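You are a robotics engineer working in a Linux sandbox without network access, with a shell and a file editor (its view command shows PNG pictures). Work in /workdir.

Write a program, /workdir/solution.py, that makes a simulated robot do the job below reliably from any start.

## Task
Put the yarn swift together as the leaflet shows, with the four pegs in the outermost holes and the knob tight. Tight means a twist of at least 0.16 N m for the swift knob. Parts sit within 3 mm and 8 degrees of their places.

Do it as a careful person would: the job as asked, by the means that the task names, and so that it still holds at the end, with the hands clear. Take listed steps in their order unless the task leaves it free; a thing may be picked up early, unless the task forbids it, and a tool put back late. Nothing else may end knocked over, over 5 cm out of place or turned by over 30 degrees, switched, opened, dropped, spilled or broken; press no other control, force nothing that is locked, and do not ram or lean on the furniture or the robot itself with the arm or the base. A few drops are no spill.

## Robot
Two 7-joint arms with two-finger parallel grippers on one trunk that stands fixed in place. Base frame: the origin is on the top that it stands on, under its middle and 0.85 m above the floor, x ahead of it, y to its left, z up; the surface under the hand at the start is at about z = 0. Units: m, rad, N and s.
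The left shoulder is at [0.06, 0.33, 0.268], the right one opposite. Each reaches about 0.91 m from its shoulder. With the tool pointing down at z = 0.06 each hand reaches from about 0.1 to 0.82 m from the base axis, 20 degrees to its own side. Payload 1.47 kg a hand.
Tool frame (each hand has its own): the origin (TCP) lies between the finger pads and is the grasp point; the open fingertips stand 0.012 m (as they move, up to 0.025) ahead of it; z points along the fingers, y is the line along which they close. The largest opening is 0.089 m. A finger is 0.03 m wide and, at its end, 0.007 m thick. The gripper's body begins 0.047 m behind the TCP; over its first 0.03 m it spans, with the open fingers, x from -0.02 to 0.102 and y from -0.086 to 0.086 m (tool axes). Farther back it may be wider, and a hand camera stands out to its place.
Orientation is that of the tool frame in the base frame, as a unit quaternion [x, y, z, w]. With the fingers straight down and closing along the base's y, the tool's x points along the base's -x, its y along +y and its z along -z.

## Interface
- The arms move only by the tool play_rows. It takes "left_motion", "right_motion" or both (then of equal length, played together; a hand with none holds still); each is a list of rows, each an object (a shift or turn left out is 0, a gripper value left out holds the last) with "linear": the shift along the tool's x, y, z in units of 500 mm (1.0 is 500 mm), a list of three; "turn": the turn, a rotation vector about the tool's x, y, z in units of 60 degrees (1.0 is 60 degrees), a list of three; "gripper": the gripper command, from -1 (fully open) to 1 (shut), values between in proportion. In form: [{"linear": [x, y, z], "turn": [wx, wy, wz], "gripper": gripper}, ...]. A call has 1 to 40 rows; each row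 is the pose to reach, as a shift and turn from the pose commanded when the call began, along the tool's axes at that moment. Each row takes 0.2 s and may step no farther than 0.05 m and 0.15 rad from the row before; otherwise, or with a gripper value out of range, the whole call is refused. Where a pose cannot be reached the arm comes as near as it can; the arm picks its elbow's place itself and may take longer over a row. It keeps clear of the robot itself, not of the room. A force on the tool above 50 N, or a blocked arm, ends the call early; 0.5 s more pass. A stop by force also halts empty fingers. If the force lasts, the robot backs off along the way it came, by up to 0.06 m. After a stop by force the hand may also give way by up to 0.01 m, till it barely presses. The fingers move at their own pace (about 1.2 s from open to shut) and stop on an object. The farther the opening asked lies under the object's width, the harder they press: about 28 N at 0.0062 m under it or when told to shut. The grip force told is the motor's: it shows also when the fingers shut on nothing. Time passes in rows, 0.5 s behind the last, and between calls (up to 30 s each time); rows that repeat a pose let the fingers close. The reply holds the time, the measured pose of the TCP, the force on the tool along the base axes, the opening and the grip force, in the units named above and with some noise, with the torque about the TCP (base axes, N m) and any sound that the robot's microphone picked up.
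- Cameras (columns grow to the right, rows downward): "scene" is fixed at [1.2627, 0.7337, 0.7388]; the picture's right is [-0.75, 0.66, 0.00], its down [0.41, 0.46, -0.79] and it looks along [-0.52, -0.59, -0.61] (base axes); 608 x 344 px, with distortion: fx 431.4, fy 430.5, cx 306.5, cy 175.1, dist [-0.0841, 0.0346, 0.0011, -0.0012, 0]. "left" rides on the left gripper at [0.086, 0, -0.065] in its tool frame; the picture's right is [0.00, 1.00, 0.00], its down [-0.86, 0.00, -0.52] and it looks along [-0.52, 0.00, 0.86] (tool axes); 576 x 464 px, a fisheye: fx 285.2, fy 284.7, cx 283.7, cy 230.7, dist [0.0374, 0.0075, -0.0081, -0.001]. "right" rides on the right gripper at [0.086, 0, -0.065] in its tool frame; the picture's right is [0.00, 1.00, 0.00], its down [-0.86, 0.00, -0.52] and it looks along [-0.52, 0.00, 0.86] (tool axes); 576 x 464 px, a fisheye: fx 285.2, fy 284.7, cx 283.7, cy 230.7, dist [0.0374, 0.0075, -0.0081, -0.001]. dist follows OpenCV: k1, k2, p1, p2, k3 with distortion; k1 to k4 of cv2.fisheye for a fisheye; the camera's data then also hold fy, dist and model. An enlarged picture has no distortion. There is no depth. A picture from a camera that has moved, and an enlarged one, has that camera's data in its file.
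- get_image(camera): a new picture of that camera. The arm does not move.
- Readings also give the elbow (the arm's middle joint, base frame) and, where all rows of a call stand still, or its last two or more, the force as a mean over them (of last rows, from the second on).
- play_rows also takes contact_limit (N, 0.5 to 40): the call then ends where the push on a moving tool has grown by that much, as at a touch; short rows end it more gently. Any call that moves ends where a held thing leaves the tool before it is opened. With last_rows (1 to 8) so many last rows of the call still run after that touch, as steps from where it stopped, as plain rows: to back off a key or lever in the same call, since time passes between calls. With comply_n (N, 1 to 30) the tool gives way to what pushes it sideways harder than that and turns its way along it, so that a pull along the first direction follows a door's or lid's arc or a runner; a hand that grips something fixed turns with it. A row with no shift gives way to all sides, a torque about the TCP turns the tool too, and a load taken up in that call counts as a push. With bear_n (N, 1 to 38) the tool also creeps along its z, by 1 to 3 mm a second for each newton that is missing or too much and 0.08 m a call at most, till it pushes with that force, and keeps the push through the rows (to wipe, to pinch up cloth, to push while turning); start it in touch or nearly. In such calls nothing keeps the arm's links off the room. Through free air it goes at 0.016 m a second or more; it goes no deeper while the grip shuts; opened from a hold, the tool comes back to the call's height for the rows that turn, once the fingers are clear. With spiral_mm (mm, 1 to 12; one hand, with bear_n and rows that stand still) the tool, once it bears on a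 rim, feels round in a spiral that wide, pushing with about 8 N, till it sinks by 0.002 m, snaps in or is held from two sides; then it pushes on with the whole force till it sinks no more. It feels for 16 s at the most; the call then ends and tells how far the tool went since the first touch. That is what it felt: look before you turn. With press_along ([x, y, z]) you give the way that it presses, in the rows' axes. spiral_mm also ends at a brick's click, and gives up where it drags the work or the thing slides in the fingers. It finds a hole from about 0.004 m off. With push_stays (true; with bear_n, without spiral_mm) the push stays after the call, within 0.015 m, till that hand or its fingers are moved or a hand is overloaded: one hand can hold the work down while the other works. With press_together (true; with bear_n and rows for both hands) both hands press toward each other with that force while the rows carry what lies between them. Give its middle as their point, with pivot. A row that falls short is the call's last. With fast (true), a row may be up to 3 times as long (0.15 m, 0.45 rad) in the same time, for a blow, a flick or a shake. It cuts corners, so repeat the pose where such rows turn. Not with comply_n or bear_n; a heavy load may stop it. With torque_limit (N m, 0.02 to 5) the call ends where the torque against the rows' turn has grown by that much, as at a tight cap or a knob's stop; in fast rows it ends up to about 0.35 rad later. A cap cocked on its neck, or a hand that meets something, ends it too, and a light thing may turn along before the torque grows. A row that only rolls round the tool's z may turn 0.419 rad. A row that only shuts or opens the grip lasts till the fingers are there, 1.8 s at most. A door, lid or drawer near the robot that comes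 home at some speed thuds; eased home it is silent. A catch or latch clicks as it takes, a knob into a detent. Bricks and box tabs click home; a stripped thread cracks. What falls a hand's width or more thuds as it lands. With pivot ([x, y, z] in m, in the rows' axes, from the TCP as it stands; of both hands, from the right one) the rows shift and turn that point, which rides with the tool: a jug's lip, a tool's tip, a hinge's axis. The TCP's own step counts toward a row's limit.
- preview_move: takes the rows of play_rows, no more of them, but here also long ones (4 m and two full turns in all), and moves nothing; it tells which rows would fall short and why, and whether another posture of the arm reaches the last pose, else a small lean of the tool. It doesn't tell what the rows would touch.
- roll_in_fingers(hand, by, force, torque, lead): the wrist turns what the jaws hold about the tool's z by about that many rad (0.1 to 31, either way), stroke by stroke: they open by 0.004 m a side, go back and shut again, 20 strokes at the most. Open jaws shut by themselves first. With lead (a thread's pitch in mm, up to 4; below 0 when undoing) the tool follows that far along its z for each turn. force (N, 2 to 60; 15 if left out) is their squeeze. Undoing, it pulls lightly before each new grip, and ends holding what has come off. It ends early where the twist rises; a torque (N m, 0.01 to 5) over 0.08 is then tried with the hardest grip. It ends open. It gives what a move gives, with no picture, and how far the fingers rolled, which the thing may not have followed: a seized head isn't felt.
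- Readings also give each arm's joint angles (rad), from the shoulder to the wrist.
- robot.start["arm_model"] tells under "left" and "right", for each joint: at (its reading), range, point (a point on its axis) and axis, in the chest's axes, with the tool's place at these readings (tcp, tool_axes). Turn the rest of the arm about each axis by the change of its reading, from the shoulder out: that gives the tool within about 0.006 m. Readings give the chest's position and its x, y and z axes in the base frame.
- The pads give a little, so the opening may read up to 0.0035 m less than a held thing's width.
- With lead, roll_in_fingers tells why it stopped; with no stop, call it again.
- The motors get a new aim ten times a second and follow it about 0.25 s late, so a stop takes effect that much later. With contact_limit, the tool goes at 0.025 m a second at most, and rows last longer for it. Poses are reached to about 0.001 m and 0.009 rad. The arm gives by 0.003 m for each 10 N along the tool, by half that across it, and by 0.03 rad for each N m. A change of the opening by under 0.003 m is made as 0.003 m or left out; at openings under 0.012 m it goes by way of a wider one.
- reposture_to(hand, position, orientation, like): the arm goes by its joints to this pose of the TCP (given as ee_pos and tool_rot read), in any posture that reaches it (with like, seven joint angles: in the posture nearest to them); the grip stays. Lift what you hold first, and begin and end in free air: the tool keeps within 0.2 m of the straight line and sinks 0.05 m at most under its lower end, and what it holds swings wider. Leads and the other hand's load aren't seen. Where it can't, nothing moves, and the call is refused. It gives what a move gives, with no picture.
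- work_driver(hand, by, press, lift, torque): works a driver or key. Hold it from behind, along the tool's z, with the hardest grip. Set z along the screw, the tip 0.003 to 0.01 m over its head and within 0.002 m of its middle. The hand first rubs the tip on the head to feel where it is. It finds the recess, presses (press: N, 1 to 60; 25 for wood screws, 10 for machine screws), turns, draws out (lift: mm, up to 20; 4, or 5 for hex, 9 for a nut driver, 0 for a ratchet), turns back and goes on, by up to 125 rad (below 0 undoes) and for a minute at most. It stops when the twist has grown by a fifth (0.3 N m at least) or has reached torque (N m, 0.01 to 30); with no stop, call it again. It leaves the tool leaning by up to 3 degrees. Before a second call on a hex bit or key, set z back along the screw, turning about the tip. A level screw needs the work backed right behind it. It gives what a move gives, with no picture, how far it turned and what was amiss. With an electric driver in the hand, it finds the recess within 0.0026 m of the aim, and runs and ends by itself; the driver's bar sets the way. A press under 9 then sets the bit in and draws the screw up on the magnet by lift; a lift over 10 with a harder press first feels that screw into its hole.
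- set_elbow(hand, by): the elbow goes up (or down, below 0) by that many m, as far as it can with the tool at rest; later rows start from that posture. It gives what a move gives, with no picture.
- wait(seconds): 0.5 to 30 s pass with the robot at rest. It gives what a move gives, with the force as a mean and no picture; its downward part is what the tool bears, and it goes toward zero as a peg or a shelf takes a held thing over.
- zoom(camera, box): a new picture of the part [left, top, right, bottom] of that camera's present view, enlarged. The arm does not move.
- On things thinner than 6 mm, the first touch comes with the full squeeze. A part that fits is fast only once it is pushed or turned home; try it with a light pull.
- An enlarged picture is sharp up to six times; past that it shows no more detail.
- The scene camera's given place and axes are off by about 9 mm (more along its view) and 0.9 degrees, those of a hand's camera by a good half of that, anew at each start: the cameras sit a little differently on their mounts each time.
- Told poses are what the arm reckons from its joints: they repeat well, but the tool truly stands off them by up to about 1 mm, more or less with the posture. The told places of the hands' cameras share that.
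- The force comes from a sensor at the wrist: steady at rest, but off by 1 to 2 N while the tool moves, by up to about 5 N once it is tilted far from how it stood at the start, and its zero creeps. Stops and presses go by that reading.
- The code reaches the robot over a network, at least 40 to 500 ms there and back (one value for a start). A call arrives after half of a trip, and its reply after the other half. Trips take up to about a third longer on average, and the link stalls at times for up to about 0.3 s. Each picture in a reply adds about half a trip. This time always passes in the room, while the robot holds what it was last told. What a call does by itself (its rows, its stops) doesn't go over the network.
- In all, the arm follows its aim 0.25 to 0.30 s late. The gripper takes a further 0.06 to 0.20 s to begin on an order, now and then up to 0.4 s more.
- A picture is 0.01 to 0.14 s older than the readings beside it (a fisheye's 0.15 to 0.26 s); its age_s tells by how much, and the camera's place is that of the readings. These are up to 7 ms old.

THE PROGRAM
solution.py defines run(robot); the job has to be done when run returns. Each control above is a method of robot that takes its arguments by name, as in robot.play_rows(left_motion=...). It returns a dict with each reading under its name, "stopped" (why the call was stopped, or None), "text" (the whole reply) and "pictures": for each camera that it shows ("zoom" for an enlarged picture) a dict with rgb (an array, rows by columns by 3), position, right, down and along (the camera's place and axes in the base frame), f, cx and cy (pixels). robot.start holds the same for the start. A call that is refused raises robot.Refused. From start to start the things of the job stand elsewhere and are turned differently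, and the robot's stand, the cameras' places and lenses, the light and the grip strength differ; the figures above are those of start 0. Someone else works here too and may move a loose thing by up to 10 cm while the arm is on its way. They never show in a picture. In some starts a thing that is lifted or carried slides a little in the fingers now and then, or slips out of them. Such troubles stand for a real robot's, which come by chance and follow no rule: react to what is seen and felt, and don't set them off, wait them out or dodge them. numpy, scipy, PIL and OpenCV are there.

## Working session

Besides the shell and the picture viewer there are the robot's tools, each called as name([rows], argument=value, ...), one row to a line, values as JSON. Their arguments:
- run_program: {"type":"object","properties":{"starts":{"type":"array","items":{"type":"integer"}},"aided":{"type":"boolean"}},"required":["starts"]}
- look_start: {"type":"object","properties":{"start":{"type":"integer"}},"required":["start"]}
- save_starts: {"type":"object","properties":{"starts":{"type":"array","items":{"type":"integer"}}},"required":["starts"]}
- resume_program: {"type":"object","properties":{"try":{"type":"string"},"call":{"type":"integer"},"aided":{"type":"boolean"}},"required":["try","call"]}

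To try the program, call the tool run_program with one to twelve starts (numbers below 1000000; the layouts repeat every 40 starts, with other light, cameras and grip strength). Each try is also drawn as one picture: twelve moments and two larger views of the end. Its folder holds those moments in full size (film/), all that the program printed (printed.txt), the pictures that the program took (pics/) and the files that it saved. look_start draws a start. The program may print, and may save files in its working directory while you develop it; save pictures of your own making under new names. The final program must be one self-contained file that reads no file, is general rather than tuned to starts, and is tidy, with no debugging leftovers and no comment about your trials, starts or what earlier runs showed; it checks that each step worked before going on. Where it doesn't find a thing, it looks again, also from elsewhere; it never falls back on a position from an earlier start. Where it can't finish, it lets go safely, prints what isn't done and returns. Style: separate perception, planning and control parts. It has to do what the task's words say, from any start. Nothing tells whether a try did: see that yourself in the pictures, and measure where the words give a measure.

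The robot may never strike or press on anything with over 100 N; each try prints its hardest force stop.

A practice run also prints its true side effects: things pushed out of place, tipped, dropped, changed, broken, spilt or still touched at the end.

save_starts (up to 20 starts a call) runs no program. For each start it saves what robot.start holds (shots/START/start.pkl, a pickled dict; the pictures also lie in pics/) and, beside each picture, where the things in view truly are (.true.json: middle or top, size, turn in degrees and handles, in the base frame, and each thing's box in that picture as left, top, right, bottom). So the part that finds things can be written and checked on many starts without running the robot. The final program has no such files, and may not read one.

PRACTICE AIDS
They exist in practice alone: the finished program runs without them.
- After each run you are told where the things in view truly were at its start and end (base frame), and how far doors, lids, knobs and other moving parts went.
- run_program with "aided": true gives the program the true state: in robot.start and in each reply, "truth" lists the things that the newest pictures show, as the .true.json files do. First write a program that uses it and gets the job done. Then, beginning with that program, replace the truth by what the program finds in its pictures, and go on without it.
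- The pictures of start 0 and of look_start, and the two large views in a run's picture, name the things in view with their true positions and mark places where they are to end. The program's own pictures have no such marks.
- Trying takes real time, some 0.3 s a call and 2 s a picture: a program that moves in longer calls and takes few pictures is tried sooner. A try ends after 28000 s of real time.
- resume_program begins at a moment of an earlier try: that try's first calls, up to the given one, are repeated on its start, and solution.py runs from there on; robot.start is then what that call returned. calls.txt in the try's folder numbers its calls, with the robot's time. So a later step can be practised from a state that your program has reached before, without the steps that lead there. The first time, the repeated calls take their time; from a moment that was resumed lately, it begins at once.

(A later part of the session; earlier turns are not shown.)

```bash
cd /workdir && cat src/e_plan.py
```

```text
# ======================================================================================
# Planning: arm postures
# ======================================================================================

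SIDES = ('left', 'right')
OTHER = {'left': 'right', 'right': 'left'}
DOWN = np.diag([-1.0, 1.0, -1.0])       # the tool's axes with the fingers straight down
ELBOW_OUT = np.radians(22)              # the preferred lean of the elbow, away from the other arm


class Arm:
    """The kinematics and the bulk of one arm."""

    def __init__(self, start, side):
        model = start['arm_model'][side]
        chest = pose(start['chest position'], np.array(start['chest axes']).T)
        self.outward = 1.0 if side == 'left' else -1.0
        self.rest = np.array(model['at'])
        self.low, self.high = np.array(model['range']).T
        self.points = place(chest, np.array(model['point']))
        self.axes = unit(np.array(model['axis']) @ axes(chest).T)
        self.rest_tool = chest @ pose(model['tcp'], Rotation.from_matrix(np.array(model['tool_axes']).T).as_matrix())
        self.shoulder, _, upper, elbow, wrist, _, flange = self.points
        inward = -0.075 * self.outward * self.axes[1]
        bulk = [(1, self.shoulder + inward, self.shoulder + 0.3 * (upper - self.shoulder) + inward, 2, 0.06),
                (1, self.shoulder, upper, 4, 0.06), (3, elbow, elbow + 0.07 * self.outward * self.axes[3], 2, 0.058),
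                (3, elbow, wrist, 6, 0.062), (5, flange, flange - 0.05 * self.axes[6] * np.sign(
                    self.axes[6] @ axis(self.rest_tool, 2)), 2, 0.048)]
        self.carrier = np.concatenate([[joint] * count for joint, _, _, count, _ in bulk])
        self.centres = np.concatenate([np.linspace(a, b, count) for _, a, b, count, _ in bulk])
        self.radii = np.concatenate([[radius] * count for *_, count, radius in bulk])

    def frames(self, q):
        """For each joint, the motion of the link behind it from where it is at the model's readings."""
        T, out = pose(), []
        for j in range(7):
            turn = spin(self.axes[j], q[..., j] - self.rest[j])
            T = T @ pose(self.points[j] - turn @ self.points[j], turn)
            out.append(T)
        return np.stack(out, -3)

    def tool(self, q):
        return self.frames(q)[..., 6, :, :] @ self.rest_tool

    def spheres(self, q, carried):
        """Centres and radii of the spheres that cover the links and, after them, what the tool carries."""
        frames = self.frames(q)
        links = frames[..., self.carrier, :, :]
        centres = rotate(axes(links), self.centres) + origin(links)
        tool = frames[..., 6, :, :] @ self.rest_tool
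        return np.concatenate([centres, place(tool, carried[:, :3])], -2), np.concatenate([self.radii, carried[:, 3]])

    def postures(self, tools, samples=88):
        """Inverse kinematics, by stepping through the last joint: (tool index, joint angles, elbow lean, stretch)."""
        a, (S, _, _, E, W, _, F) = self.axes, self.points
        index = np.repeat(np.arange(len(tools)), samples)
        d7 = np.tile(np.linspace(self.low[6] + 0.05, self.high[6] - 0.05, samples) - self.rest[6], len(tools))
        motion, back = (tools @ inverse(self.rest_tool))[index], spin(a[6], -d7)
        reach = rotate(axes(motion), back @ (W - F) + F) + origin(motion) - S
        u, v = W - E, S - E
        across = length(np.cross(u, a[3])) * length(np.cross(v, a[3]))
        cos4 = (u @ u + v @ v - 2 * (u @ a[3]) * (v @ a[3]) - dot(reach, reach)) / (2 * across)
        index, d7, R6, reach, cos4 = (x[np.abs(cos4) < 1] for x in (index, d7, axes(motion) @ back, reach, cos4))
        fold = angle_about(a[3], u, v)
        d4 = fold - np.sign(fold) * np.arccos(cos4)
        R4, line = spin(a[3], d4), unit(reach)
        aim = swing(R4 @ u - v, line)
        a5, a6 = aim @ R4 @ a[4], R6 @ a[5]
        along = dot(a5, line) * dot(a6, line)
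        cosine, sine = dot(a5, a6) - along, dot(np.cross(line, a5), a6)
        ratio = (a[4] @ a[5] - along) / np.maximum(np.hypot(cosine, sine), 1e-9)
        R3 = spin(line, np.arctan2(sine, cosine) + [[1], [-1]] * np.arccos(np.clip(ratio, -1, 1))) @ aim
        lean = -self.outward * angle_about(line, Z, R3 @ -v)
        branch, keep = np.nonzero((np.abs(ratio) < 1) & (np.abs(lean - ELBOW_OUT) < 0.9))
        R3, lean = R3[branch, keep], lean[branch, keep]
        upper, wrist = R3 @ a[2], (R3 @ R4[keep]).swapaxes(1, 2) @ R6[keep]
        d1 = angle_about(a[0], a[1], np.array([1, -1])[:, None, None] * np.cross(a[0], upper))
        d2 = angle_about(a[1], a[2], rotate(spin(a[0], -d1), upper))
        d3 = angle_about(a[2], a[1], spin(a[1], -d2) @ spin(a[0], -d1) @ R3 @ a[1])
        d5 = angle_about(a[4], a[5], wrist @ a[5])
        d6 = angle_about(a[5], a[4], spin(a[4], -d5) @ wrist @ a[4])
        middle = (self.low + self.high) / 2
        changes = np.stack(np.broadcast_arrays(d1, d2, d3, d4[keep], d5, d6, d7[keep]), -1)
        q = wrap(changes + self.rest - middle) + middle
        branch, good = np.nonzero(np.all((q > self.low + 0.03) & (q < self.high - 0.03), -1))
        return index[keep][good], q[branch, good], lean[good], length(reach[keep][good])


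def least_of_each(index, cost, values, count):
    """For each index below count: the value with the least cost, and that cost (inf where there is none)."""
    order = np.argsort(-cost)
    best, least = np.zeros((count, values.shape[1])), np.full(count, np.inf)
    best[index[order]], least[index[order]] = values[order], cost[order]
    return best, least


def gaps(solids, centres, radii, margin=0.0):
    """For each solid, how near the spheres come to it (over the last axis of spheres)."""
    return np.array([(s.distance(centres, margin) - radii).min(-1) for s in solids] + [np.ones(centres.shape[:-2])])


def column(point, radius, bottom, top):
    """An upright round solid through the point."""
    return Solid(pose(level(point) + (bottom + top) / 2 * Z), np.array([radius, radius, (top - bottom) / 2]), True)


def sphere_gap(centres, radii, others, other_radii):
    return (length(centres[..., :, None, :] - others[..., None, :, :]) - radii[:, None] - other_radii).min((-1, -2))


def shortfall(gap, wanted):
    """0 where the gap is as wanted or more, 1 where it is shut."""
    return np.maximum(1 - gap / wanted, 0)


def blocked_sight(solids, eyes, target):
    """For each eye, from 0 to 1 or more: how much the solids are in its way to the target."""
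    rays = np.linspace(target + 0.02 * unit(eyes - target), eyes, 25, axis=1)
    return shortfall(gaps(solids, rays, 0.0).min(0), 0.018)


def between(a, b, count):
    """Evenly spaced poses from a to b."""
    share = np.linspace(0, 1, count)[:, None]
    turn = rotation_vector(b @ inverse(a))
    return nudged(a, share * np.concatenate([origin(b) - origin(a), turn]))


def backed_off(tools, distance):
    return shifted(tools, -distance * axis(tools, 2))


# ======================================================================================
# Planning: grasps, placings, viewpoints and routes
# ======================================================================================

COARSE_HAND = np.concatenate([PALM_SPHERES[21:], mm([[0, 35, -20, 35], [0, -35, -20, 35], [0, 0, 5, 25]])])
HOVER, LIFT, RETREAT = 0.07, 0.03, 0.05
RISKY, COLLISION = 25, 100      # the costs of routes


def approach_opening(kind):
    return kind.width + 0.013


def release_opening(kind):
    return kind.width + 0.008


def hand_spheres(*openings):
    return np.concatenate([PALM_SPHERES] + [finger_spheres(opening) for opening in openings])


def part_spheres(kind, hold):
    """Spheres that cover a held part, in the tool frame."""
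    half = kind.solids[0].half
    radius = half.min()
    centres = lattice(*[np.linspace(-h, h, int(np.ceil(1.2 * h / radius)) + 1) for h in half - radius])
    return np.column_stack([place(hold, centres), np.full(len(centres), radius)])


def either_way(degrees):
    """These angles and their opposites in rad, the smallest first."""
    return np.radians(sorted({*degrees, *np.negative(degrees)}, key=abs))


def peg_holds(fallen):
    """A peg is held near its head; one that has fallen also lower down, and so that the fingertips clear the ground."""
    heights, leans = (mm(33, 5, -22), (0, 24, 46, 60, 75, 90, 105, 120)) if fallen else ([0.033], PEG.leans)
    out = []
    for lean, height in itertools.product(either_way(leans), heights):
        R, along, across = spin(Y, lean) @ DOWN, abs(np.cos(lean)), abs(np.sin(lean))
        past_axis = (0.0065 - 0.0145 * along) / across if fallen and across > 0.7 else 0.006 + 0.01 * along
        out.append(inverse(pose(height * Z - R @ [0, 0, fingertip(PEG.width) - past_axis], R)))
    return np.array(out)


def holds(kind, fallen=False):
    """The ways to hold a part, as its poses in the tool frame; the fingertips end above its underside."""
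    if kind is PEG:
        return peg_holds(fallen)
    out, tip = [], fingertip(kind.width)
    for lean in either_way(kind.leans):
        R, low_side = spin(Y, lean) @ DOWN, -np.sign(lean)
        height = kind.grip_span[0] - (R @ [0.0145 * low_side, 0, tip])[2]
        for off_centre in [0.0] if kind in ARMS else mm(0, 4, 8) * low_side if lean else mm(0, 6, -6):
            out.append(inverse(pose(height * Z - level(R @ [off_centre, 0, tip - 0.006]), R)))
    from_below = [hold @ FLIP for hold in out if kind is KNOB and axis(hold, 2)[2] < -0.6]
    return np.array(out + from_below)


def pinched(hold):
    """The hold as closing pads make it: in their middle, with the part's y along theirs."""
    up = unit(axis(hold, 2) * [1, 0, 1])
    return pose(origin(hold) * [1, 0, 1], np.column_stack([np.cross(Y, up), Y, up]))


def seating_tool(kind, seat, hold, near):
    """The tool pose, turned like `near`, that has the held part on its seat."""
    turn = angle_about(axis(seat.pose, 2), axis(seat.pose, 1), axis(near @ hold, 1))
    return seat.pose @ pose(R=spin(Z, np.round(turn / np.pi) * np.pi if kind in ARMS else turn)) @ inverse(hold)


def following(tool, kind, before, after):
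    """The tool pose, moved as a part has moved."""
    R = axes(after) @ axes(before).T if kind in ARMS else swing(axis(before, 2), axis(after, 2))
    return pose(origin(after), R) @ shifted(tool, -origin(before))


def pad_contact(kind, hold):
    """Over what length the pads lie against a part held so."""
    points = place(hold, np.linspace(*kind.grip_span, 30)[:, None] * Z)
    depth = fingertip(kind.width) - PAD_INSET - points[..., 2]
    inside = (np.abs(points[..., 0]) < PAD_HALF_WIDTH) & (depth > 0) & (depth < PAD_LENGTH)
    return inside.mean(-1) * np.ptp(kind.grip_span)


def turns_about(kind, T):
    """The part's pose, turned about its own z in all the ways that it is taken or put."""
    if kind not in ARMS:
        side = np.cross(Z, axis(T, 2)) if abs(axis(T, 2)[2]) < 0.99 else Y
        T = T @ pose(R=spin(Z, angle_about(axis(T, 2), axis(T, 1), side)))
    return T @ pose(R=spin(Z, np.arange(kind.turns) * 2 * np.pi / kind.turns))


@dataclass(eq=False)
class Seat:
    """Where a part belongs: a point on another thing, reached straight down from `depth` above it."""
    base: Thing
    offset: np.ndarray              # the part's middle in the frame of the base
    depth: float
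    short: float = 0.0015           # how far above its place the fingers let it go
    angle: float = 0.0              # the bearing of its x
    across: Thing = None            # an arm that it has to cross at right angles
    slack: float = 0.004            # by how much it may stop above that and still sink home by itself
    tilt: float = 0.0               # about its y
    shallow: bool = False           # so that its height alone does not tell whether it is on

    @property
    def pose(self):
        angle = bearing(axis(self.across.pose, 0)) + np.pi / 2 if self.across else self.angle
        return pose(origin(self.base.pose @ pose(self.offset)), spin(Z, angle) @ spin(Y, self.tilt))

    def bears(self, thing):
        offset = origin(thing.pose) - origin(self.pose)
        return length(level(offset)) < 0.004 and offset[2] < 0.004 and angle_between(axis(thing.pose, 2), Z) < 0.12

    def landmarks(self):
        """Points of the base by which a picture tells where the seat is."""
        if self.base.kind not in ARMS:
            return place(self.base.pose, np.concatenate([ring(0.058, 0.013, 24), ring(0.019, HUB_TOP, 12)]))
        hole = self.offset * X + ARM_HEIGHT / 2 * Z
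        return place(self.base.pose, hole + np.concatenate([ring(radius, 0.0, 12) for radius in (0.006, 0.016, 0.035)]))


@dataclass
class Reach:
    """A tool pose for one hand, and the posture in which the arm comes to it."""
    side: str
    tool: np.ndarray
    posture: np.ndarray
    cost: float = 0.0


@dataclass
class Route:
    """A way to a tool pose: straight to the first stop, by the joints to the others, and straight on to the end."""
    cost: float
    postures: np.ndarray
    stops: tuple = ()


class Planner:
    def __init__(self, start, scene):
        self.arms = {side: Arm(start, side) for side in SIDES}
        self.scene = scene
        self.shunned = {side: [] for side in SIDES}     # postures that have not worked
        self.trunk = [column(np.zeros(3), 0.04, 0.0, 0.7)]
        self.trunk += [column(arm.shoulder, 0.066, 0.0, 0.33) for arm in self.arms.values()]
        self.neighbour = {side: column(self.arms[OTHER[side]].shoulder, 0.09, 0.2, 0.6) for side in SIDES}

    def supposing(self, things):
        """A planner for the same table with these things on it."""
        other = copy.copy(self)
        other.scene = Scene(self.scene.board, self.scene.racks, list(things))
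        return other

    def exposure(self, side, centres, radii, ceiling):
        """How far the spheres dip below the ceiling away from the board, where nothing is known of the table."""
        from_shoulder = length(level(centres - self.arms[side].shoulder))
        away = np.minimum(self.scene.off_board(centres) - 0.09, from_shoulder - 0.15)
        return np.clip(np.minimum(away, ceiling - centres[..., 2]) + radii, 0, 0.1).max(-1) / 0.1

    def body_gap(self, side, centres, radii):
        """How near the forearm and hand come to the trunk, to both upper arms and to the table."""
        carrier = self.arms[side].carrier
        near, far = np.sum(carrier == 1), len(carrier) - 5
        outer, outer_radii = centres[..., far:, :], radii[far:]
        own = sphere_gap(outer, outer_radii, centres[..., :near, :], radii[:near])
        trunk = gaps([*self.trunk, self.neighbour[side]], centres[..., near:, :], radii[near:]).min(0)
        table = (centres[..., near:len(carrier), 2] - radii[near:len(carrier)]).min(-1) - 0.1
        return np.minimum(np.minimum(own, trunk), table + 0.04)

    def nearest(self, side, tools, near):
        """For each tool pose, the posture nearest to the given one, and how far it is."""
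< truncated lines 309-450 >
...n(mount), R)
        solids, spheres = self.scene.solids(), hand_spheres(FULL_OPENING)
        room = gaps(solids + self.scene.ground(), place(tools, spheres[:, :3]), spheres[:, 3]).min(0)
        cost = np.where(room > 0.025, 6 * angle_between(sight, -Z) ** 2, np.inf)
        if subject:
            cost += 8 * blocked_sight(self.scene.solids([subject, *self.scene.of(FOOT)]), eyes, target)
        for eye in avoid:
            cost += 8 * shortfall(angle_between(eyes - target, eye - target), 0.6)
        return cheapest(side, tools, *self.rate(side, tools, cost, [tools], now))

    def raised(self, reach, height):
        """The tool brought up to the height, and in toward the shoulder as far as the arm's length needs."""
        if reach.tool[2, 3] >= height:
            return reach
        inward = unit(level(self.arms[reach.side].shoulder - origin(reach.tool)))
        tools = shifted(at_height(reach.tool, height), mm(0, 15, 30, 60, 100, 150)[:, None] * inward)
        postures, change = self.nearest(reach.side, tools, reach.posture)
        best = np.argmin(change + 0.25 * np.arange(len(tools)))
        return Reach(reach.side, tools[best], postures[best]) if change[best] < 1.6 else reach

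    def advanced(self, reach, distance):
        """The tool taken ahead, away from the robot's body, if the arm gets there."""
        tool = shifted(reach.tool, distance * X)
        (posture,), (change,) = self.nearest(reach.side, tool[None], reach.posture)
        return Reach(reach.side, tool, posture) if change < 1.6 else reach

    def path_cost(self, side, postures, spheres, solids, wanted, tools=None):
        """The risk of going through these postures; with tools, the hand follows those poses exactly."""
        centres, radii = self.arms[side].spheres(postures, spheres)
        if tools is not None:
            centres[:, -len(spheres):] = place(tools, spheres[:, :3])
        moving = len(self.arms[side].carrier) - 5
        room = gaps(solids + self.scene.ground(), centres[:, moving:], radii[moving:]).min(0)
        room = room - min(room[0], room[-1], 0) * (tools is not None)
        body = self.body_gap(side, centres, radii)
        body = body.min() - min(body[0], 0)
        return (10 * shortfall(room.min(), wanted) + 10 * shortfall(body, 0.02)
                + COLLISION * (room.min() < -0.001 or body < -0.015)
                + 3 * self.exposure(side, centres, radii, 0.32).mean())

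    def straight(self, start, goal, spheres, solids, wanted):
        """The route along the straight line."""
        postures = np.linspace(start.posture, goal.posture, 10)
        tools = between(start.tool, goal.tool, len(postures))
        return Route(self.path_cost(goal.side, postures, spheres, solids, wanted, tools), postures)

    def by_stops(self, start, stops, goal, spheres, solids):
        """The route through these stops; the higher and the longer, the more it costs."""
        first, last = (self.straight(a, b, spheres, solids, 0.003) for a, b in ((start, stops[0]), (stops[-1], goal)))
        swings = np.concatenate([np.linspace(a.posture, b.posture, 8 + int(8 * np.abs(b.posture - a.posture).max()))
                                 for a, b in itertools.pairwise(stops)])
        cost = self.path_cost(goal.side, swings, spheres, solids, 0.03) + 0.3 * (first.cost + last.cost)
        way = np.concatenate([first.postures, swings, last.postures])
        return Route(cost + 2.5 * (stops[0].tool[2, 3] + stops[-1].tool[2, 3]) + 0.5 * (len(stops) - 2), way, stops)

    def route(self, start, goal, spheres, without=()):
        """The safest way from one reach to another: straight, over some height, or well ahead of the robot's body."""
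        solids = self.scene.solids(without)
        arches = [(self.raised(start, height), self.raised(goal, height)) for height in mm(0, 170, 210, 250, 300, 360)]
        found = [self.by_stops(start, stops, goal, spheres, solids) for stops in arches]
        if length(origin(goal.tool) - origin(start.tool)) < 0.15 and np.abs(goal.posture - start.posture).max() < 0.6:
            found.append(self.straight(start, goal, spheres, solids, 0.008))
        if min(route.cost for route in found) > 4:
            for (up, over), distance in itertools.product(arches[1:4], (0.08, 0.16)):
                stops = up, self.advanced(up, distance), self.advanced(over, distance), over
                found.append(self.by_stops(start, stops, goal, spheres, solids))
        return min(found, key=lambda route: route.cost)

    def sidestep(self, start, spheres, without):
        """A level step out from under whatever keeps the hand's load from rising; None if there is none."""
        solids, tool = self.scene.solids(without), start.tool
        tools = shifted(tool, np.concatenate([ring(radius, 0.0, 12) for radius in (0.03, 0.06, 0.09, 0.13)]))
        paths = np.array([np.concatenate([between(tool, T, 6), between(T, shifted(T, 0.1 * Z), 8)]) for T in tools])
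        room = gaps(solids, place(paths, spheres[:, :3]), spheres[:, 3]).min(0)
        cost = 10 * shortfall(room[:, 1:].min(1), 0.015) + 10 * length(origin(tools) - origin(tool))
        postures, change = self.nearest(start.side, tools, start.posture)
        return cheapest(start.side, tools, np.where((room[:, 1:].min(1) > 0) & (change < 1), cost, np.inf), postures)

    def lookout(self, reach, thing, seat, lens, spheres, avoid):
        """A place over the seat, near the reach and away from those to avoid, from which the camera sees the seat.

        The lens is a view in the tool frame that has the gripper and its load masked.
        """
        steps = mm(0, 12, -12, 25, -25, 50, -50, 75, -75)
        offsets = lattice(steps, steps, seat.depth + mm(14, 35)) @ spin(Z, bearing(axis(reach.tool, 1))).T
        ways = shifted(reach.tool, offsets[:, None] - np.linspace(0, 1, 4)[:, None] * level(offsets)[:, None])
        tools = ways[:, 0]
        room = gaps(self.scene.solids([thing]) + self.trunk, place(ways, spheres[:, :3]), spheres[:, 3]).min((0, 2))
        shown = lens.sees(place(inverse(tools), seat.landmarks())).mean(1)
        postures, change = self.nearest(reach.side, tools, reach.posture)
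        cost = 6 * shortfall(room, 0.01) + 8 * shortfall(shown, 0.8) + change + 25 * length(offsets)
        for place_before in avoid:
            cost += 4 * shortfall(length(origin(tools) - place_before), 0.04)
        return cheapest(reach.side, tools, np.where((change < 1.2) & (room > 0), cost, np.inf), postures)

    def arm_gap(self, side, postures, spheres, other_postures, leeway=0.07):
        """For each posture of the other arm, how near this arm comes to it; its shoulder gets some leeway."""
        other = self.arms[OTHER[side]]
        centres, radii = self.arms[side].spheres(postures[::2], spheres)
        others, other_radii = other.spheres(other_postures, COARSE_HAND)
        allowance = leeway * (np.arange(len(other_radii)) < np.sum(other.carrier == 1) - 1)
        return sphere_gap(centres.reshape(-1, 3), np.tile(radii, len(centres)), others, other_radii - allowance)

    def parking(self, side, now, other_postures, other_spheres):
        """A high posture before the arm's own shoulder, turned outward as far as the other arm's work needs."""
        arm = self.arms[side]
        out, yaw = np.radians(lattice(np.arange(0, 101, 20), np.arange(0, 360, 45))).T
        tools = pose(level(arm.shoulder) + 0.33 * heading(arm.outward * out) + 0.37 * Z, spin(Z, yaw) @ DOWN)
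        cost, postures = self.rate(side, tools, 1.5 * out, [tools], now)
        room = self.arm_gap(OTHER[side], other_postures, other_spheres, postures)
        return cheapest(side, tools, cost + 20 * shortfall(room, 0.12), postures)


def best_reach(reaches):
    """The cheapest of those that are not None; None if all are."""
    return min(filter(None, reaches), key=lambda reach: reach.cost, default=None)


def cheapest(side, tools, cost, postures):
    best = np.unravel_index(np.argmin(cost), cost.shape)
    return Reach(side, tools[best], postures[best], cost[best]) if np.isfinite(cost[best]) else None


# ======================================================================================
# Planning: the places of the parts
# ======================================================================================

def spindle_seat(foot, kind, underside, **more):
    """The seat of a part that goes over the spindle till its underside is that high above the foot's sole."""
    return Seat(foot, (underside + kind.height / 2) * Z, SPINDLE_TOP - underside, **more)


def lower_arm_seat(foot, angle):
    return spindle_seat(foot, LOWER_ARM, CROSS_BOTTOM, angle=angle)


def upper_arm_seat(foot, lower):
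    """The fingers meet the lower arm when the notches are half way into each other; from there it sinks by itself."""
    return spindle_seat(foot, UPPER_ARM, CROSS_BOTTOM, short=ARM_HEIGHT / 2 + 0.0005, across=lower)


def knob_seat(foot):
    return spindle_seat(foot, KNOB, SPINDLE_TOP - KNOB_SEAT, short=-0.003, slack=0.0065, shallow=True)


def peg_seats(arms):
    height = ARM_HEIGHT / 2 + PEG_LENGTH / 2 - TENON
    return [Seat(arm, end * HOLES[-1] * X + height * Z, TENON, slack=0.007) for arm in arms for end in (1, -1)]


def round_about(tool, radius, count):
    """Tool poses on a level ring round this one."""
    across = spin(Z, bearing(axis(tool, 1)) + np.pi / 2)
    return [shifted(tool, across @ spot) for spot in ring(radius, 0.0, count)]


def turned_about(tool, point, angles):
    """The tool pose, turned by each of the angles about the upright through the point."""
    return [pose(point, spin(Z, angle)) @ shifted(tool, -point) for angle in angles]


def laid_cross(foot, angle):
    lower = Thing(LOWER_ARM, lower_arm_seat(foot, angle).pose)
    return [lower, Thing(UPPER_ARM, upper_arm_seat(foot, lower).pose)]


def cross_angle(planner, foot, arms, later, joints, bias):
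    """The bearing for the lower arm that leaves the most room for the arms, their holes and the parts taken later."""
    angles = np.radians(np.arange(0, 180, 7.5))
    crosses = [laid_cross(foot, angle) for angle in angles]
    others = planner.scene.solids([foot, *arms]) + planner.trunk
    spheres = np.array([np.concatenate([part_spheres(arm.kind, arm.pose) for arm in cross]) for cross in crosses])
    total = 60 * shortfall(gaps(others, spheres[..., :3], spheres[..., 3]).min(0), 0.035) ** 2
    shaft = Solid(arms[1].pose, arms[1].solids()[0].half + Z)   # the upper arm has to come up past the lower one
    lower = spheres[:, :spheres.shape[1] // 2]
    total += 100 * shortfall(gaps([shaft], lower[..., :3], lower[..., 3]).min(0), 0.025) ** 2
    for thing in [arms[1], *later]:
        tools, cost = planner.best_grasps(thing, joints, bias, 40)
        paths, hand = planner.grasp_paths(tools), hand_spheres(approach_opening(thing.kind))
        for i, cross in enumerate(crosses if len(cost) else ()):
            solids = [solid for arm in cross if arm.kind is not thing.kind for solid in arm.solids()]
            hindrance = np.min(cost + planner.crowding(paths, hand, solids)) - cost.min()
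            total[i] += min(hindrance, 6 if thing.kind in (WASHER, KNOB) else 30)
    bare = planner.supposing(thing for thing in planner.scene.things if thing not in arms)

    def effort(kind, seat, side):
        cost = bare.placings(Thing(kind, seat.pose), seat, side, joints[side], holds(kind)[:7:3])[1]
        return cost.min() + bias[side]

    def strain(i):
        steps = [(LOWER_ARM, lower_arm_seat(foot, angles[i])), (UPPER_ARM, upper_arm_seat(foot, crosses[i][0]))]
        steps += [(PEG, seat) for seat in peg_seats(crosses[i])]
        return sum(min(40, *(effort(kind, seat, side) for side in SIDES)) for kind, seat in steps)

    return angles[min(np.argsort(total)[:6], key=lambda i: total[i] + 0.5 * strain(i))]


def free_spots(scene, thing, count):
    """Points on the board, near the thing, that have room round them; the best first."""
    spots = scene.spots(0.02, -0.025)
    low, high = (gaps(scene.solids([thing]), spots[:, None] + height * Z, 0.0).min(0) for height in (0.012, 0.07))
    cost = 20 * shortfall(low, 0.06) ** 2 + 20 * shortfall(high, 0.14) ** 2 + 3 * length(spots - origin(thing.pose))
    cost, best = np.where(low > 0.022, cost, np.inf), []
    while len(best) < count and np.isfinite(cost.min()):
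        best.append(spots[cost.argmin()])
        cost[length(spots - best[-1]) < 0.1] = np.inf
    return best


def spare_seat(planner, thing, seat, joints, bias, to_come=()):
    """A free place on the board where the thing can be set down on its way to its seat; None if there is none.

    A peg is laid flat there, and a knob that lies on its head on its side if it can be.
    The place keeps away from things to come.
    """
    others = [other for other in planner.scene.things if other is not thing]
    rests, angles, options = [(thing.kind.height / 2, 0.0, 0.0)], np.arange(8) * np.pi / 4, []
    if thing.kind is PEG:
        rests = [(PEG.width / 2, np.pi / 2, angle) for angle in angles]
    elif thing.kind is KNOB and axis(thing.pose, 2)[2] < -0.5:
        rests = [(KNOB_HEIGHT / 2, np.pi, 0.0)] + [(0.018, -1.7, angle) for angle in angles]
    for spot in free_spots(planner.supposing([*others, *to_come]).scene, thing, 3):
        for height, tilt, angle in rests:
            spare = Seat(Thing(HOLE, pose(spot)), height * Z, 0.0, 0.0005, angle, tilt=tilt)
            moved, there = Thing(thing.kind, spare.pose), planner.pick(thing, spare, joints, bias)
            if there:
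                onward = planner.supposing([moved, *others]).pick(moved, seat, joints, bias)
                options.append((there.cost + (onward.cost if onward else 100), spare))
    return min(options, key=lambda option: option[0])[1] if options else None


def freeing_turn(planner, thing, seat, joints, bias):
    """The least turn of the cross that lets a hand get at the thing; None if there is none."""
    cross, (foot,) = planner.scene.cross(), planner.scene.of(FOOT)
    others = [other for other in planner.scene.things if other not in cross]
    solids = planner.scene.solids([*planner.scene.fitted, foot]) + planner.trunk
    for angle in np.radians([12, -12, 22, -22, 32, -32, 45, -45]) if cross else ():
        sweep = [turned_about(part.pose, origin(foot.pose), np.linspace(0, angle, 9)) for part in cross]
        spheres = np.concatenate([part_spheres(part.kind, T) for part, poses in zip(cross, sweep) for T in poses[1:]])
        turned = planner.supposing(others + [Thing(part.kind, poses[-1]) for part, poses in zip(cross, sweep)])
        if gaps(solids, spheres[:, :3], spheres[:, 3]).min() < 0.012:
            continue
        if thing.kind is KNOB and len(turned.best_grasps(thing, joints, bias, 1)[1]):
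            return angle
        if thing.kind is not KNOB and turned.pick(thing, seat, joints, bias):
            return angle
    return None
```

View /workdir/runs/034_start271/film.png

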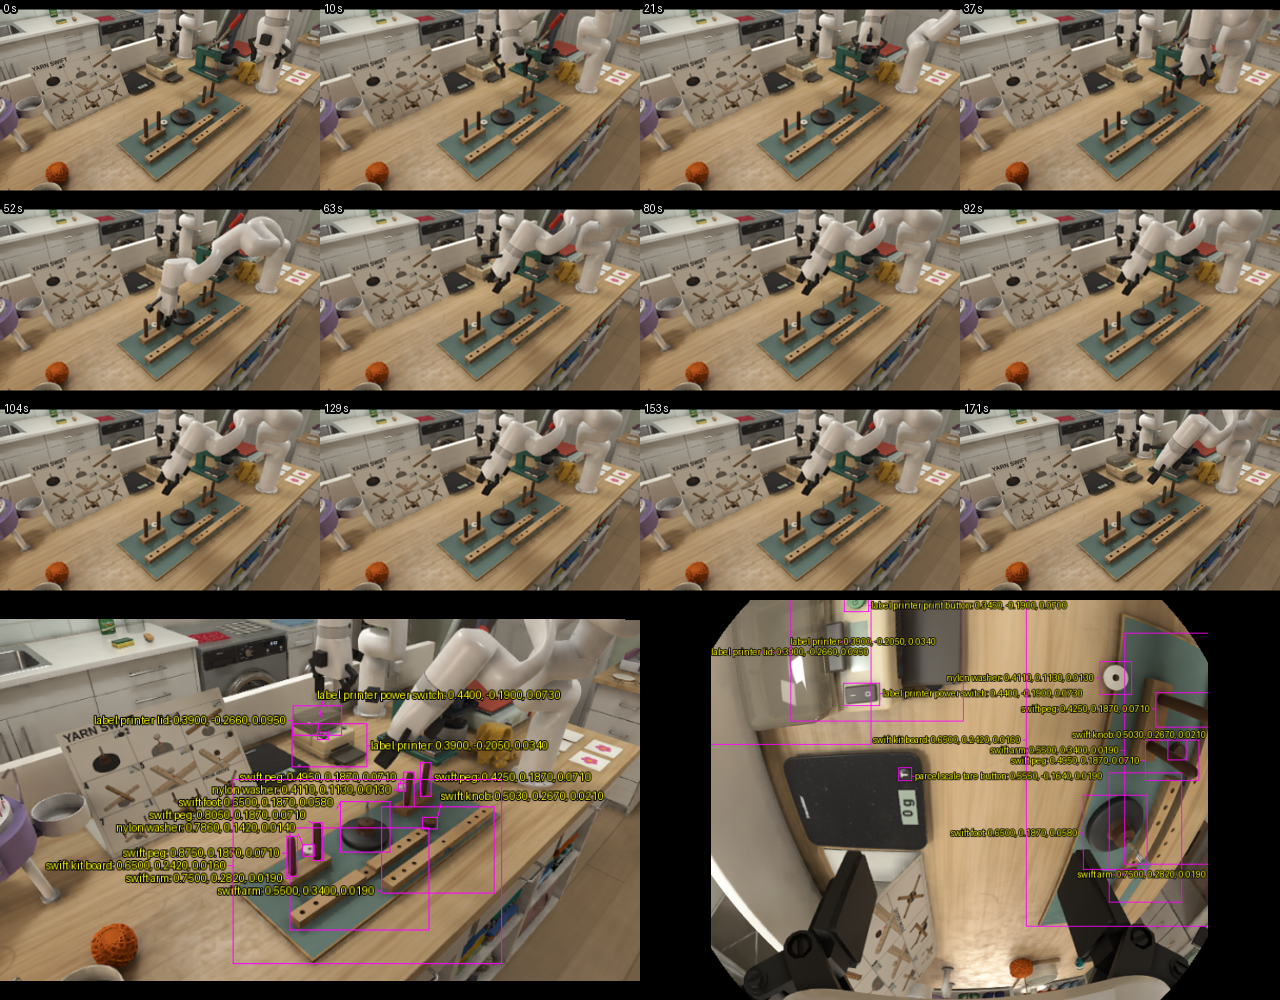

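```bash
cd /workdir && sed -n 305,452p src/e_plan.py
```

```text
    def nearest(self, side, tools, near):
        """For each tool pose, the posture nearest to the given one, and how far it is."""
        index, q, *_ = self.arms[side].postures(tools)
        return least_of_each(index, np.abs(q - np.broadcast_to(near, (len(tools), 7))[index]).max(1), q, len(tools))

    def easiest(self, side, tools, now, loaded):
        """For each tool pose, the easiest posture and its cost. A loaded hand had better not turn its wrist over."""
        arm = self.arms[side]
        solutions = arm.postures(tools)
        index, q, lean, stretch = (values[np.abs(solutions[1][:, 2]) < 1.9] for values in solutions)
        centres, radii = arm.spheres(q, COARSE_HAND)
        gap = self.body_gap(side, centres, radii)
        crowding = self.neighbour[side].distance(centres) - radii
        to_limit = np.minimum(q - arm.low, arm.high - q).min(1)
        cost = (((lean - ELBOW_OUT) / 0.45) ** 2 + 3 * shortfall(to_limit, 0.35) ** 2
                + 2 * (np.maximum(stretch - 0.61, 0) / 0.03) ** 2 + 3 * (np.abs(q[:, 4]) > 1.75)
                + 6 * shortfall(gap, 0.05) ** 2 + 6 * shortfall(crowding.min(1), 0.06) ** 2
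                + 3 * self.exposure(side, centres, radii, 0.3) + 8 * loaded * (np.abs(q[:, 4] - now[4]) > 2))
        for failed in self.shunned[side]:
            cost += 8 * shortfall(np.abs(q - failed).max(1), 0.7)
        return least_of_each(index, np.where(gap > 0.005, cost, np.inf), q, len(tools))

    def crowding(self, paths, spheres, solids):
        """The cost of how near the hand comes to things along each path of tool poses; inf where it touches."""
        cost, middle = np.full(len(paths), np.inf), origin(paths).mean((0, 1))
        live = gaps(self.scene.ground(), place(paths[:, 0], spheres[:, :3]), spheres[:, 3]).min(0) > 0
        centres = place(paths[live], spheres[:, :3])
        room = gaps([s for s in solids if s.distance(middle) < 0.22], centres, spheres[:, 3], 0.0015).min(-1)
        cost[live] = np.where(room > 0, (0.008 / (np.abs(room) + 0.004)) ** 2, np.inf).sum(0)
        return cost

    def rate(self, side, tools, cost, stops, now, loaded=False):
        """Adds the arm's cost to that of each tool pose; the arm comes from stops[0] and passes the others."""
        cost, postures = cost.copy(), np.zeros((len(tools), 7))
        live = np.flatnonzero(np.isfinite(cost))
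        if len(live):
            q, strain = self.easiest(side, tools[live], now, loaded)
            cost[live] += strain
            live, q = live[np.isfinite(strain)], q[np.isfinite(strain)]
        for stop in stops[::-1] if len(live) else ():
            postures[live], change = self.nearest(side, stop[live], q)
            cost[live] += np.where(change < 0.9, change, np.inf)
        return cost + 0.25 * np.abs(postures - now).max(1), postures

    def grasp_paths(self, tools):
        return np.stack([backed_off(tools, d) for d in np.linspace(0, HOVER, 5)] + [shifted(tools, LIFT * Z)], 1)

    def clear_of_ground(self, thing, tools):
        """The tool poses, raised as far as needed for the fingers to close over what the thing lies on."""
        spheres = hand_spheres(approach_opening(thing.kind), thing.kind.width)
        bottom = thing.pose[2, 3] - thing.kind.height / 3
        under = [solid for solid in self.scene.solids([thing]) if solid.pose[2, 3] + solid.half[2] < bottom]
        depth = gaps(self.scene.ground() + under, place(tools, spheres[:, :3]), spheres[:, 3]).min(0)
        return shifted(tools, np.clip(0.0008 - depth, 0, 0.02)[:, None] * Z)

    def grasps(self, thing, side, now, ways=None, without=()):
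        """Tool poses that take the thing, with their costs and postures; a row for each way to hold it."""
        kind, solids = thing.kind, self.scene.solids([thing, *without])
        ways = holds(kind, thing.fallen) if ways is None else ways
        frames = turns_about(kind, thing.pose)
        tools = (frames[None] @ inverse(ways)[:, None]).reshape(-1, 4, 4)
        spheres = hand_spheres(approach_opening(kind), kind.width)
        tools = self.clear_of_ground(thing, tools)
        contact = pad_contact(kind, inverse(tools) @ thing.pose)
        cost = np.where(contact > 0.0025, 0.008 / (contact + 1e-6), np.inf) + 1.5 * angle_between(axis(tools, 2), -Z)
        live = np.isfinite(cost) & (axis(tools, 2)[:, 2] < -0.3)
        cost[~live] = np.inf
        if live.any():
            eyes = origin(backed_off(tools[live], HOVER) @ pose(EYE))
            cost[live] += self.crowding(self.grasp_paths(tools[live]), spheres, solids)
            cost[live] += 3 * blocked_sight(solids, eyes, origin(thing.pose)) ** 2
        cost, postures = self.rate(side, tools, cost, [backed_off(tools, HOVER), shifted(tools, LIFT * Z)], now)
        return [x.reshape(len(ways), len(frames), *x.shape[1:]) for x in (tools, cost, postures)]

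    def best_grasps(self, thing, joints, bias, count):
        """The easiest few grasps of the thing by either hand: their tool poses and costs."""
        rated = {side: self.grasps(thing, side, joints[side]) for side in SIDES}
        tools = np.concatenate([rated[side][0].reshape(-1, 4, 4) for side in SIDES])
        cost = np.concatenate([rated[side][1].ravel() + bias[side] for side in SIDES])
        best = np.argsort(cost)[:min(count, np.isfinite(cost).sum())]
        return tools[best], cost[best]

    def placings(self, thing, seat, side, now, ways, loaded=False):
        """Tool poses that set the held thing on its seat, with their costs and postures; a row for each hold."""
        kind = thing.kind
        frames = turns_about(kind, shifted(seat.pose, seat.short * Z))
        tools = (frames[None] @ inverse(ways)[:, None]).reshape(-1, 4, 4)
        lean = angle_between(axis(tools, 2), -Z)
        above = shifted(tools, (seat.depth + 0.02) * Z)
        paths = np.stack([tools, shifted(tools, seat.depth / 2 * Z), above, backed_off(tools, RETREAT / 2),
                          backed_off(tools, RETREAT)], 1)
        cost = self.crowding(paths, hand_spheres(release_opening(kind)), self.scene.solids([thing])) + 1.5 * lean
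        cost[axis(tools, 0)[:, 2] < -0.8] = np.inf      # the camera would hang too low to see the seat
        cost, postures = self.rate(side, tools, cost, [above, backed_off(tools, RETREAT)], now, loaded)
        return [x.reshape(len(ways), len(frames), *x.shape[1:]) for x in (tools, cost, postures)]

    def pick(self, thing, seat, joints, bias):
        """The best grasp of the thing from which the same hand can bring it to its seat; None if there is none."""
        best = None
        for side in sorted(bias, key=bias.get):
            if best is not None and best.cost < bias[side] + 3:
                break
            tools, cost, postures = self.grasps(thing, side, joints[side])
            usable = np.isfinite(cost).any(1)
            if usable.any():
                onward = self.placings(thing, seat, side, joints[side], holds(thing.kind, thing.fallen)[usable])[1]
                cost[usable] += onward.min(1)[:, None] + bias[side]
                best = best_reach([best, cheapest(side, tools, cost, postures)])
        return best

    def screwing_grasp(self, knob, joints, bias):
        """An upright grasp of the knob that leaves the wrist room to turn."""
        upright, options = Thing(KNOB, pose(origin(knob.pose))), []
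        for side in SIDES:
            tools, cost, postures = self.grasps(upright, side, joints[side], holds(KNOB)[:1], [knob])
            options.append(cheapest(side, tools, cost + bias[side] + 0.3 * np.abs(postures[..., 6]), postures))
        return best_reach(options)

    def turning_grasp(self, angle, joints, bias):
        """A tool pose astride an arm of the cross, from which the hand can lead it round by the angle."""
        arms, options = [part for part in self.scene.cross() if part.kind in ARMS], []
        for arm, end, side in itertools.product(arms, (0.11, -0.11), SIDES):
            pieces = turned_about(arm.pose @ pose(end * X), origin(arm.pose), [0, angle / 2, angle])
            (tools, cost, postures), *later = (self.grasps(Thing(arm.kind, T), side, joints[side], without=arms)
                                               for T in pieces)
            cost = cost + bias[side] + sum(np.where(np.abs(q - postures).max(-1) < 1.2, c, np.inf) for _, c, q in later)
            options.append(cheapest(side, tools, cost, postures))
        return best_reach(options)

    def put(self, thing, seat, start, hold, spheres):
        """The best way to set the held thing on its seat; for a long part the room that it sweeps counts too."""
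        (tools,), (cost,), (postures,) = self.placings(thing, seat, start.side, start.posture, hold[None], loaded=True)
        for i in np.flatnonzero(np.isfinite(cost)) if thing.kind in ARMS else ():
            over = Reach(start.side, shifted(tools[i], (seat.depth + 0.02) * Z), postures[i])
            cost[i] += min(self.route(start, over, spheres, [thing]).cost, RISKY)
        return cheapest(start.side, tools, cost, postures)

    def viewpoint(self, target, distance, side, now, mount, avoid=(), subject=None):
        """The best tool pose for looking down on the target, from another side than the places to avoid."""
        yaw, tilt, across, up = np.radians(lattice(np.arange(0, 360, 30), [0, 15, 30], [-22, 0, 22], [0, 22])).T
        R = spin(Z, yaw) @ spin(Y, tilt) @ DOWN
        sight = rotate(R @ axes(mount), unit(np.stack([np.tan(across), -np.tan(up), np.ones_like(up)], -1)))
        eyes = target - distance * sight
        tools = pose(eyes - R @ origin(mount), R)
        solids, spheres = self.scene.solids(), hand_spheres(FULL_OPENING)
        room = gaps(solids + self.scene.ground(), place(tools, spheres[:, :3]), spheres[:, 3]).min(0)
        cost = np.where(room > 0.025, 6 * angle_between(sight, -Z) ** 2, np.inf)
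```

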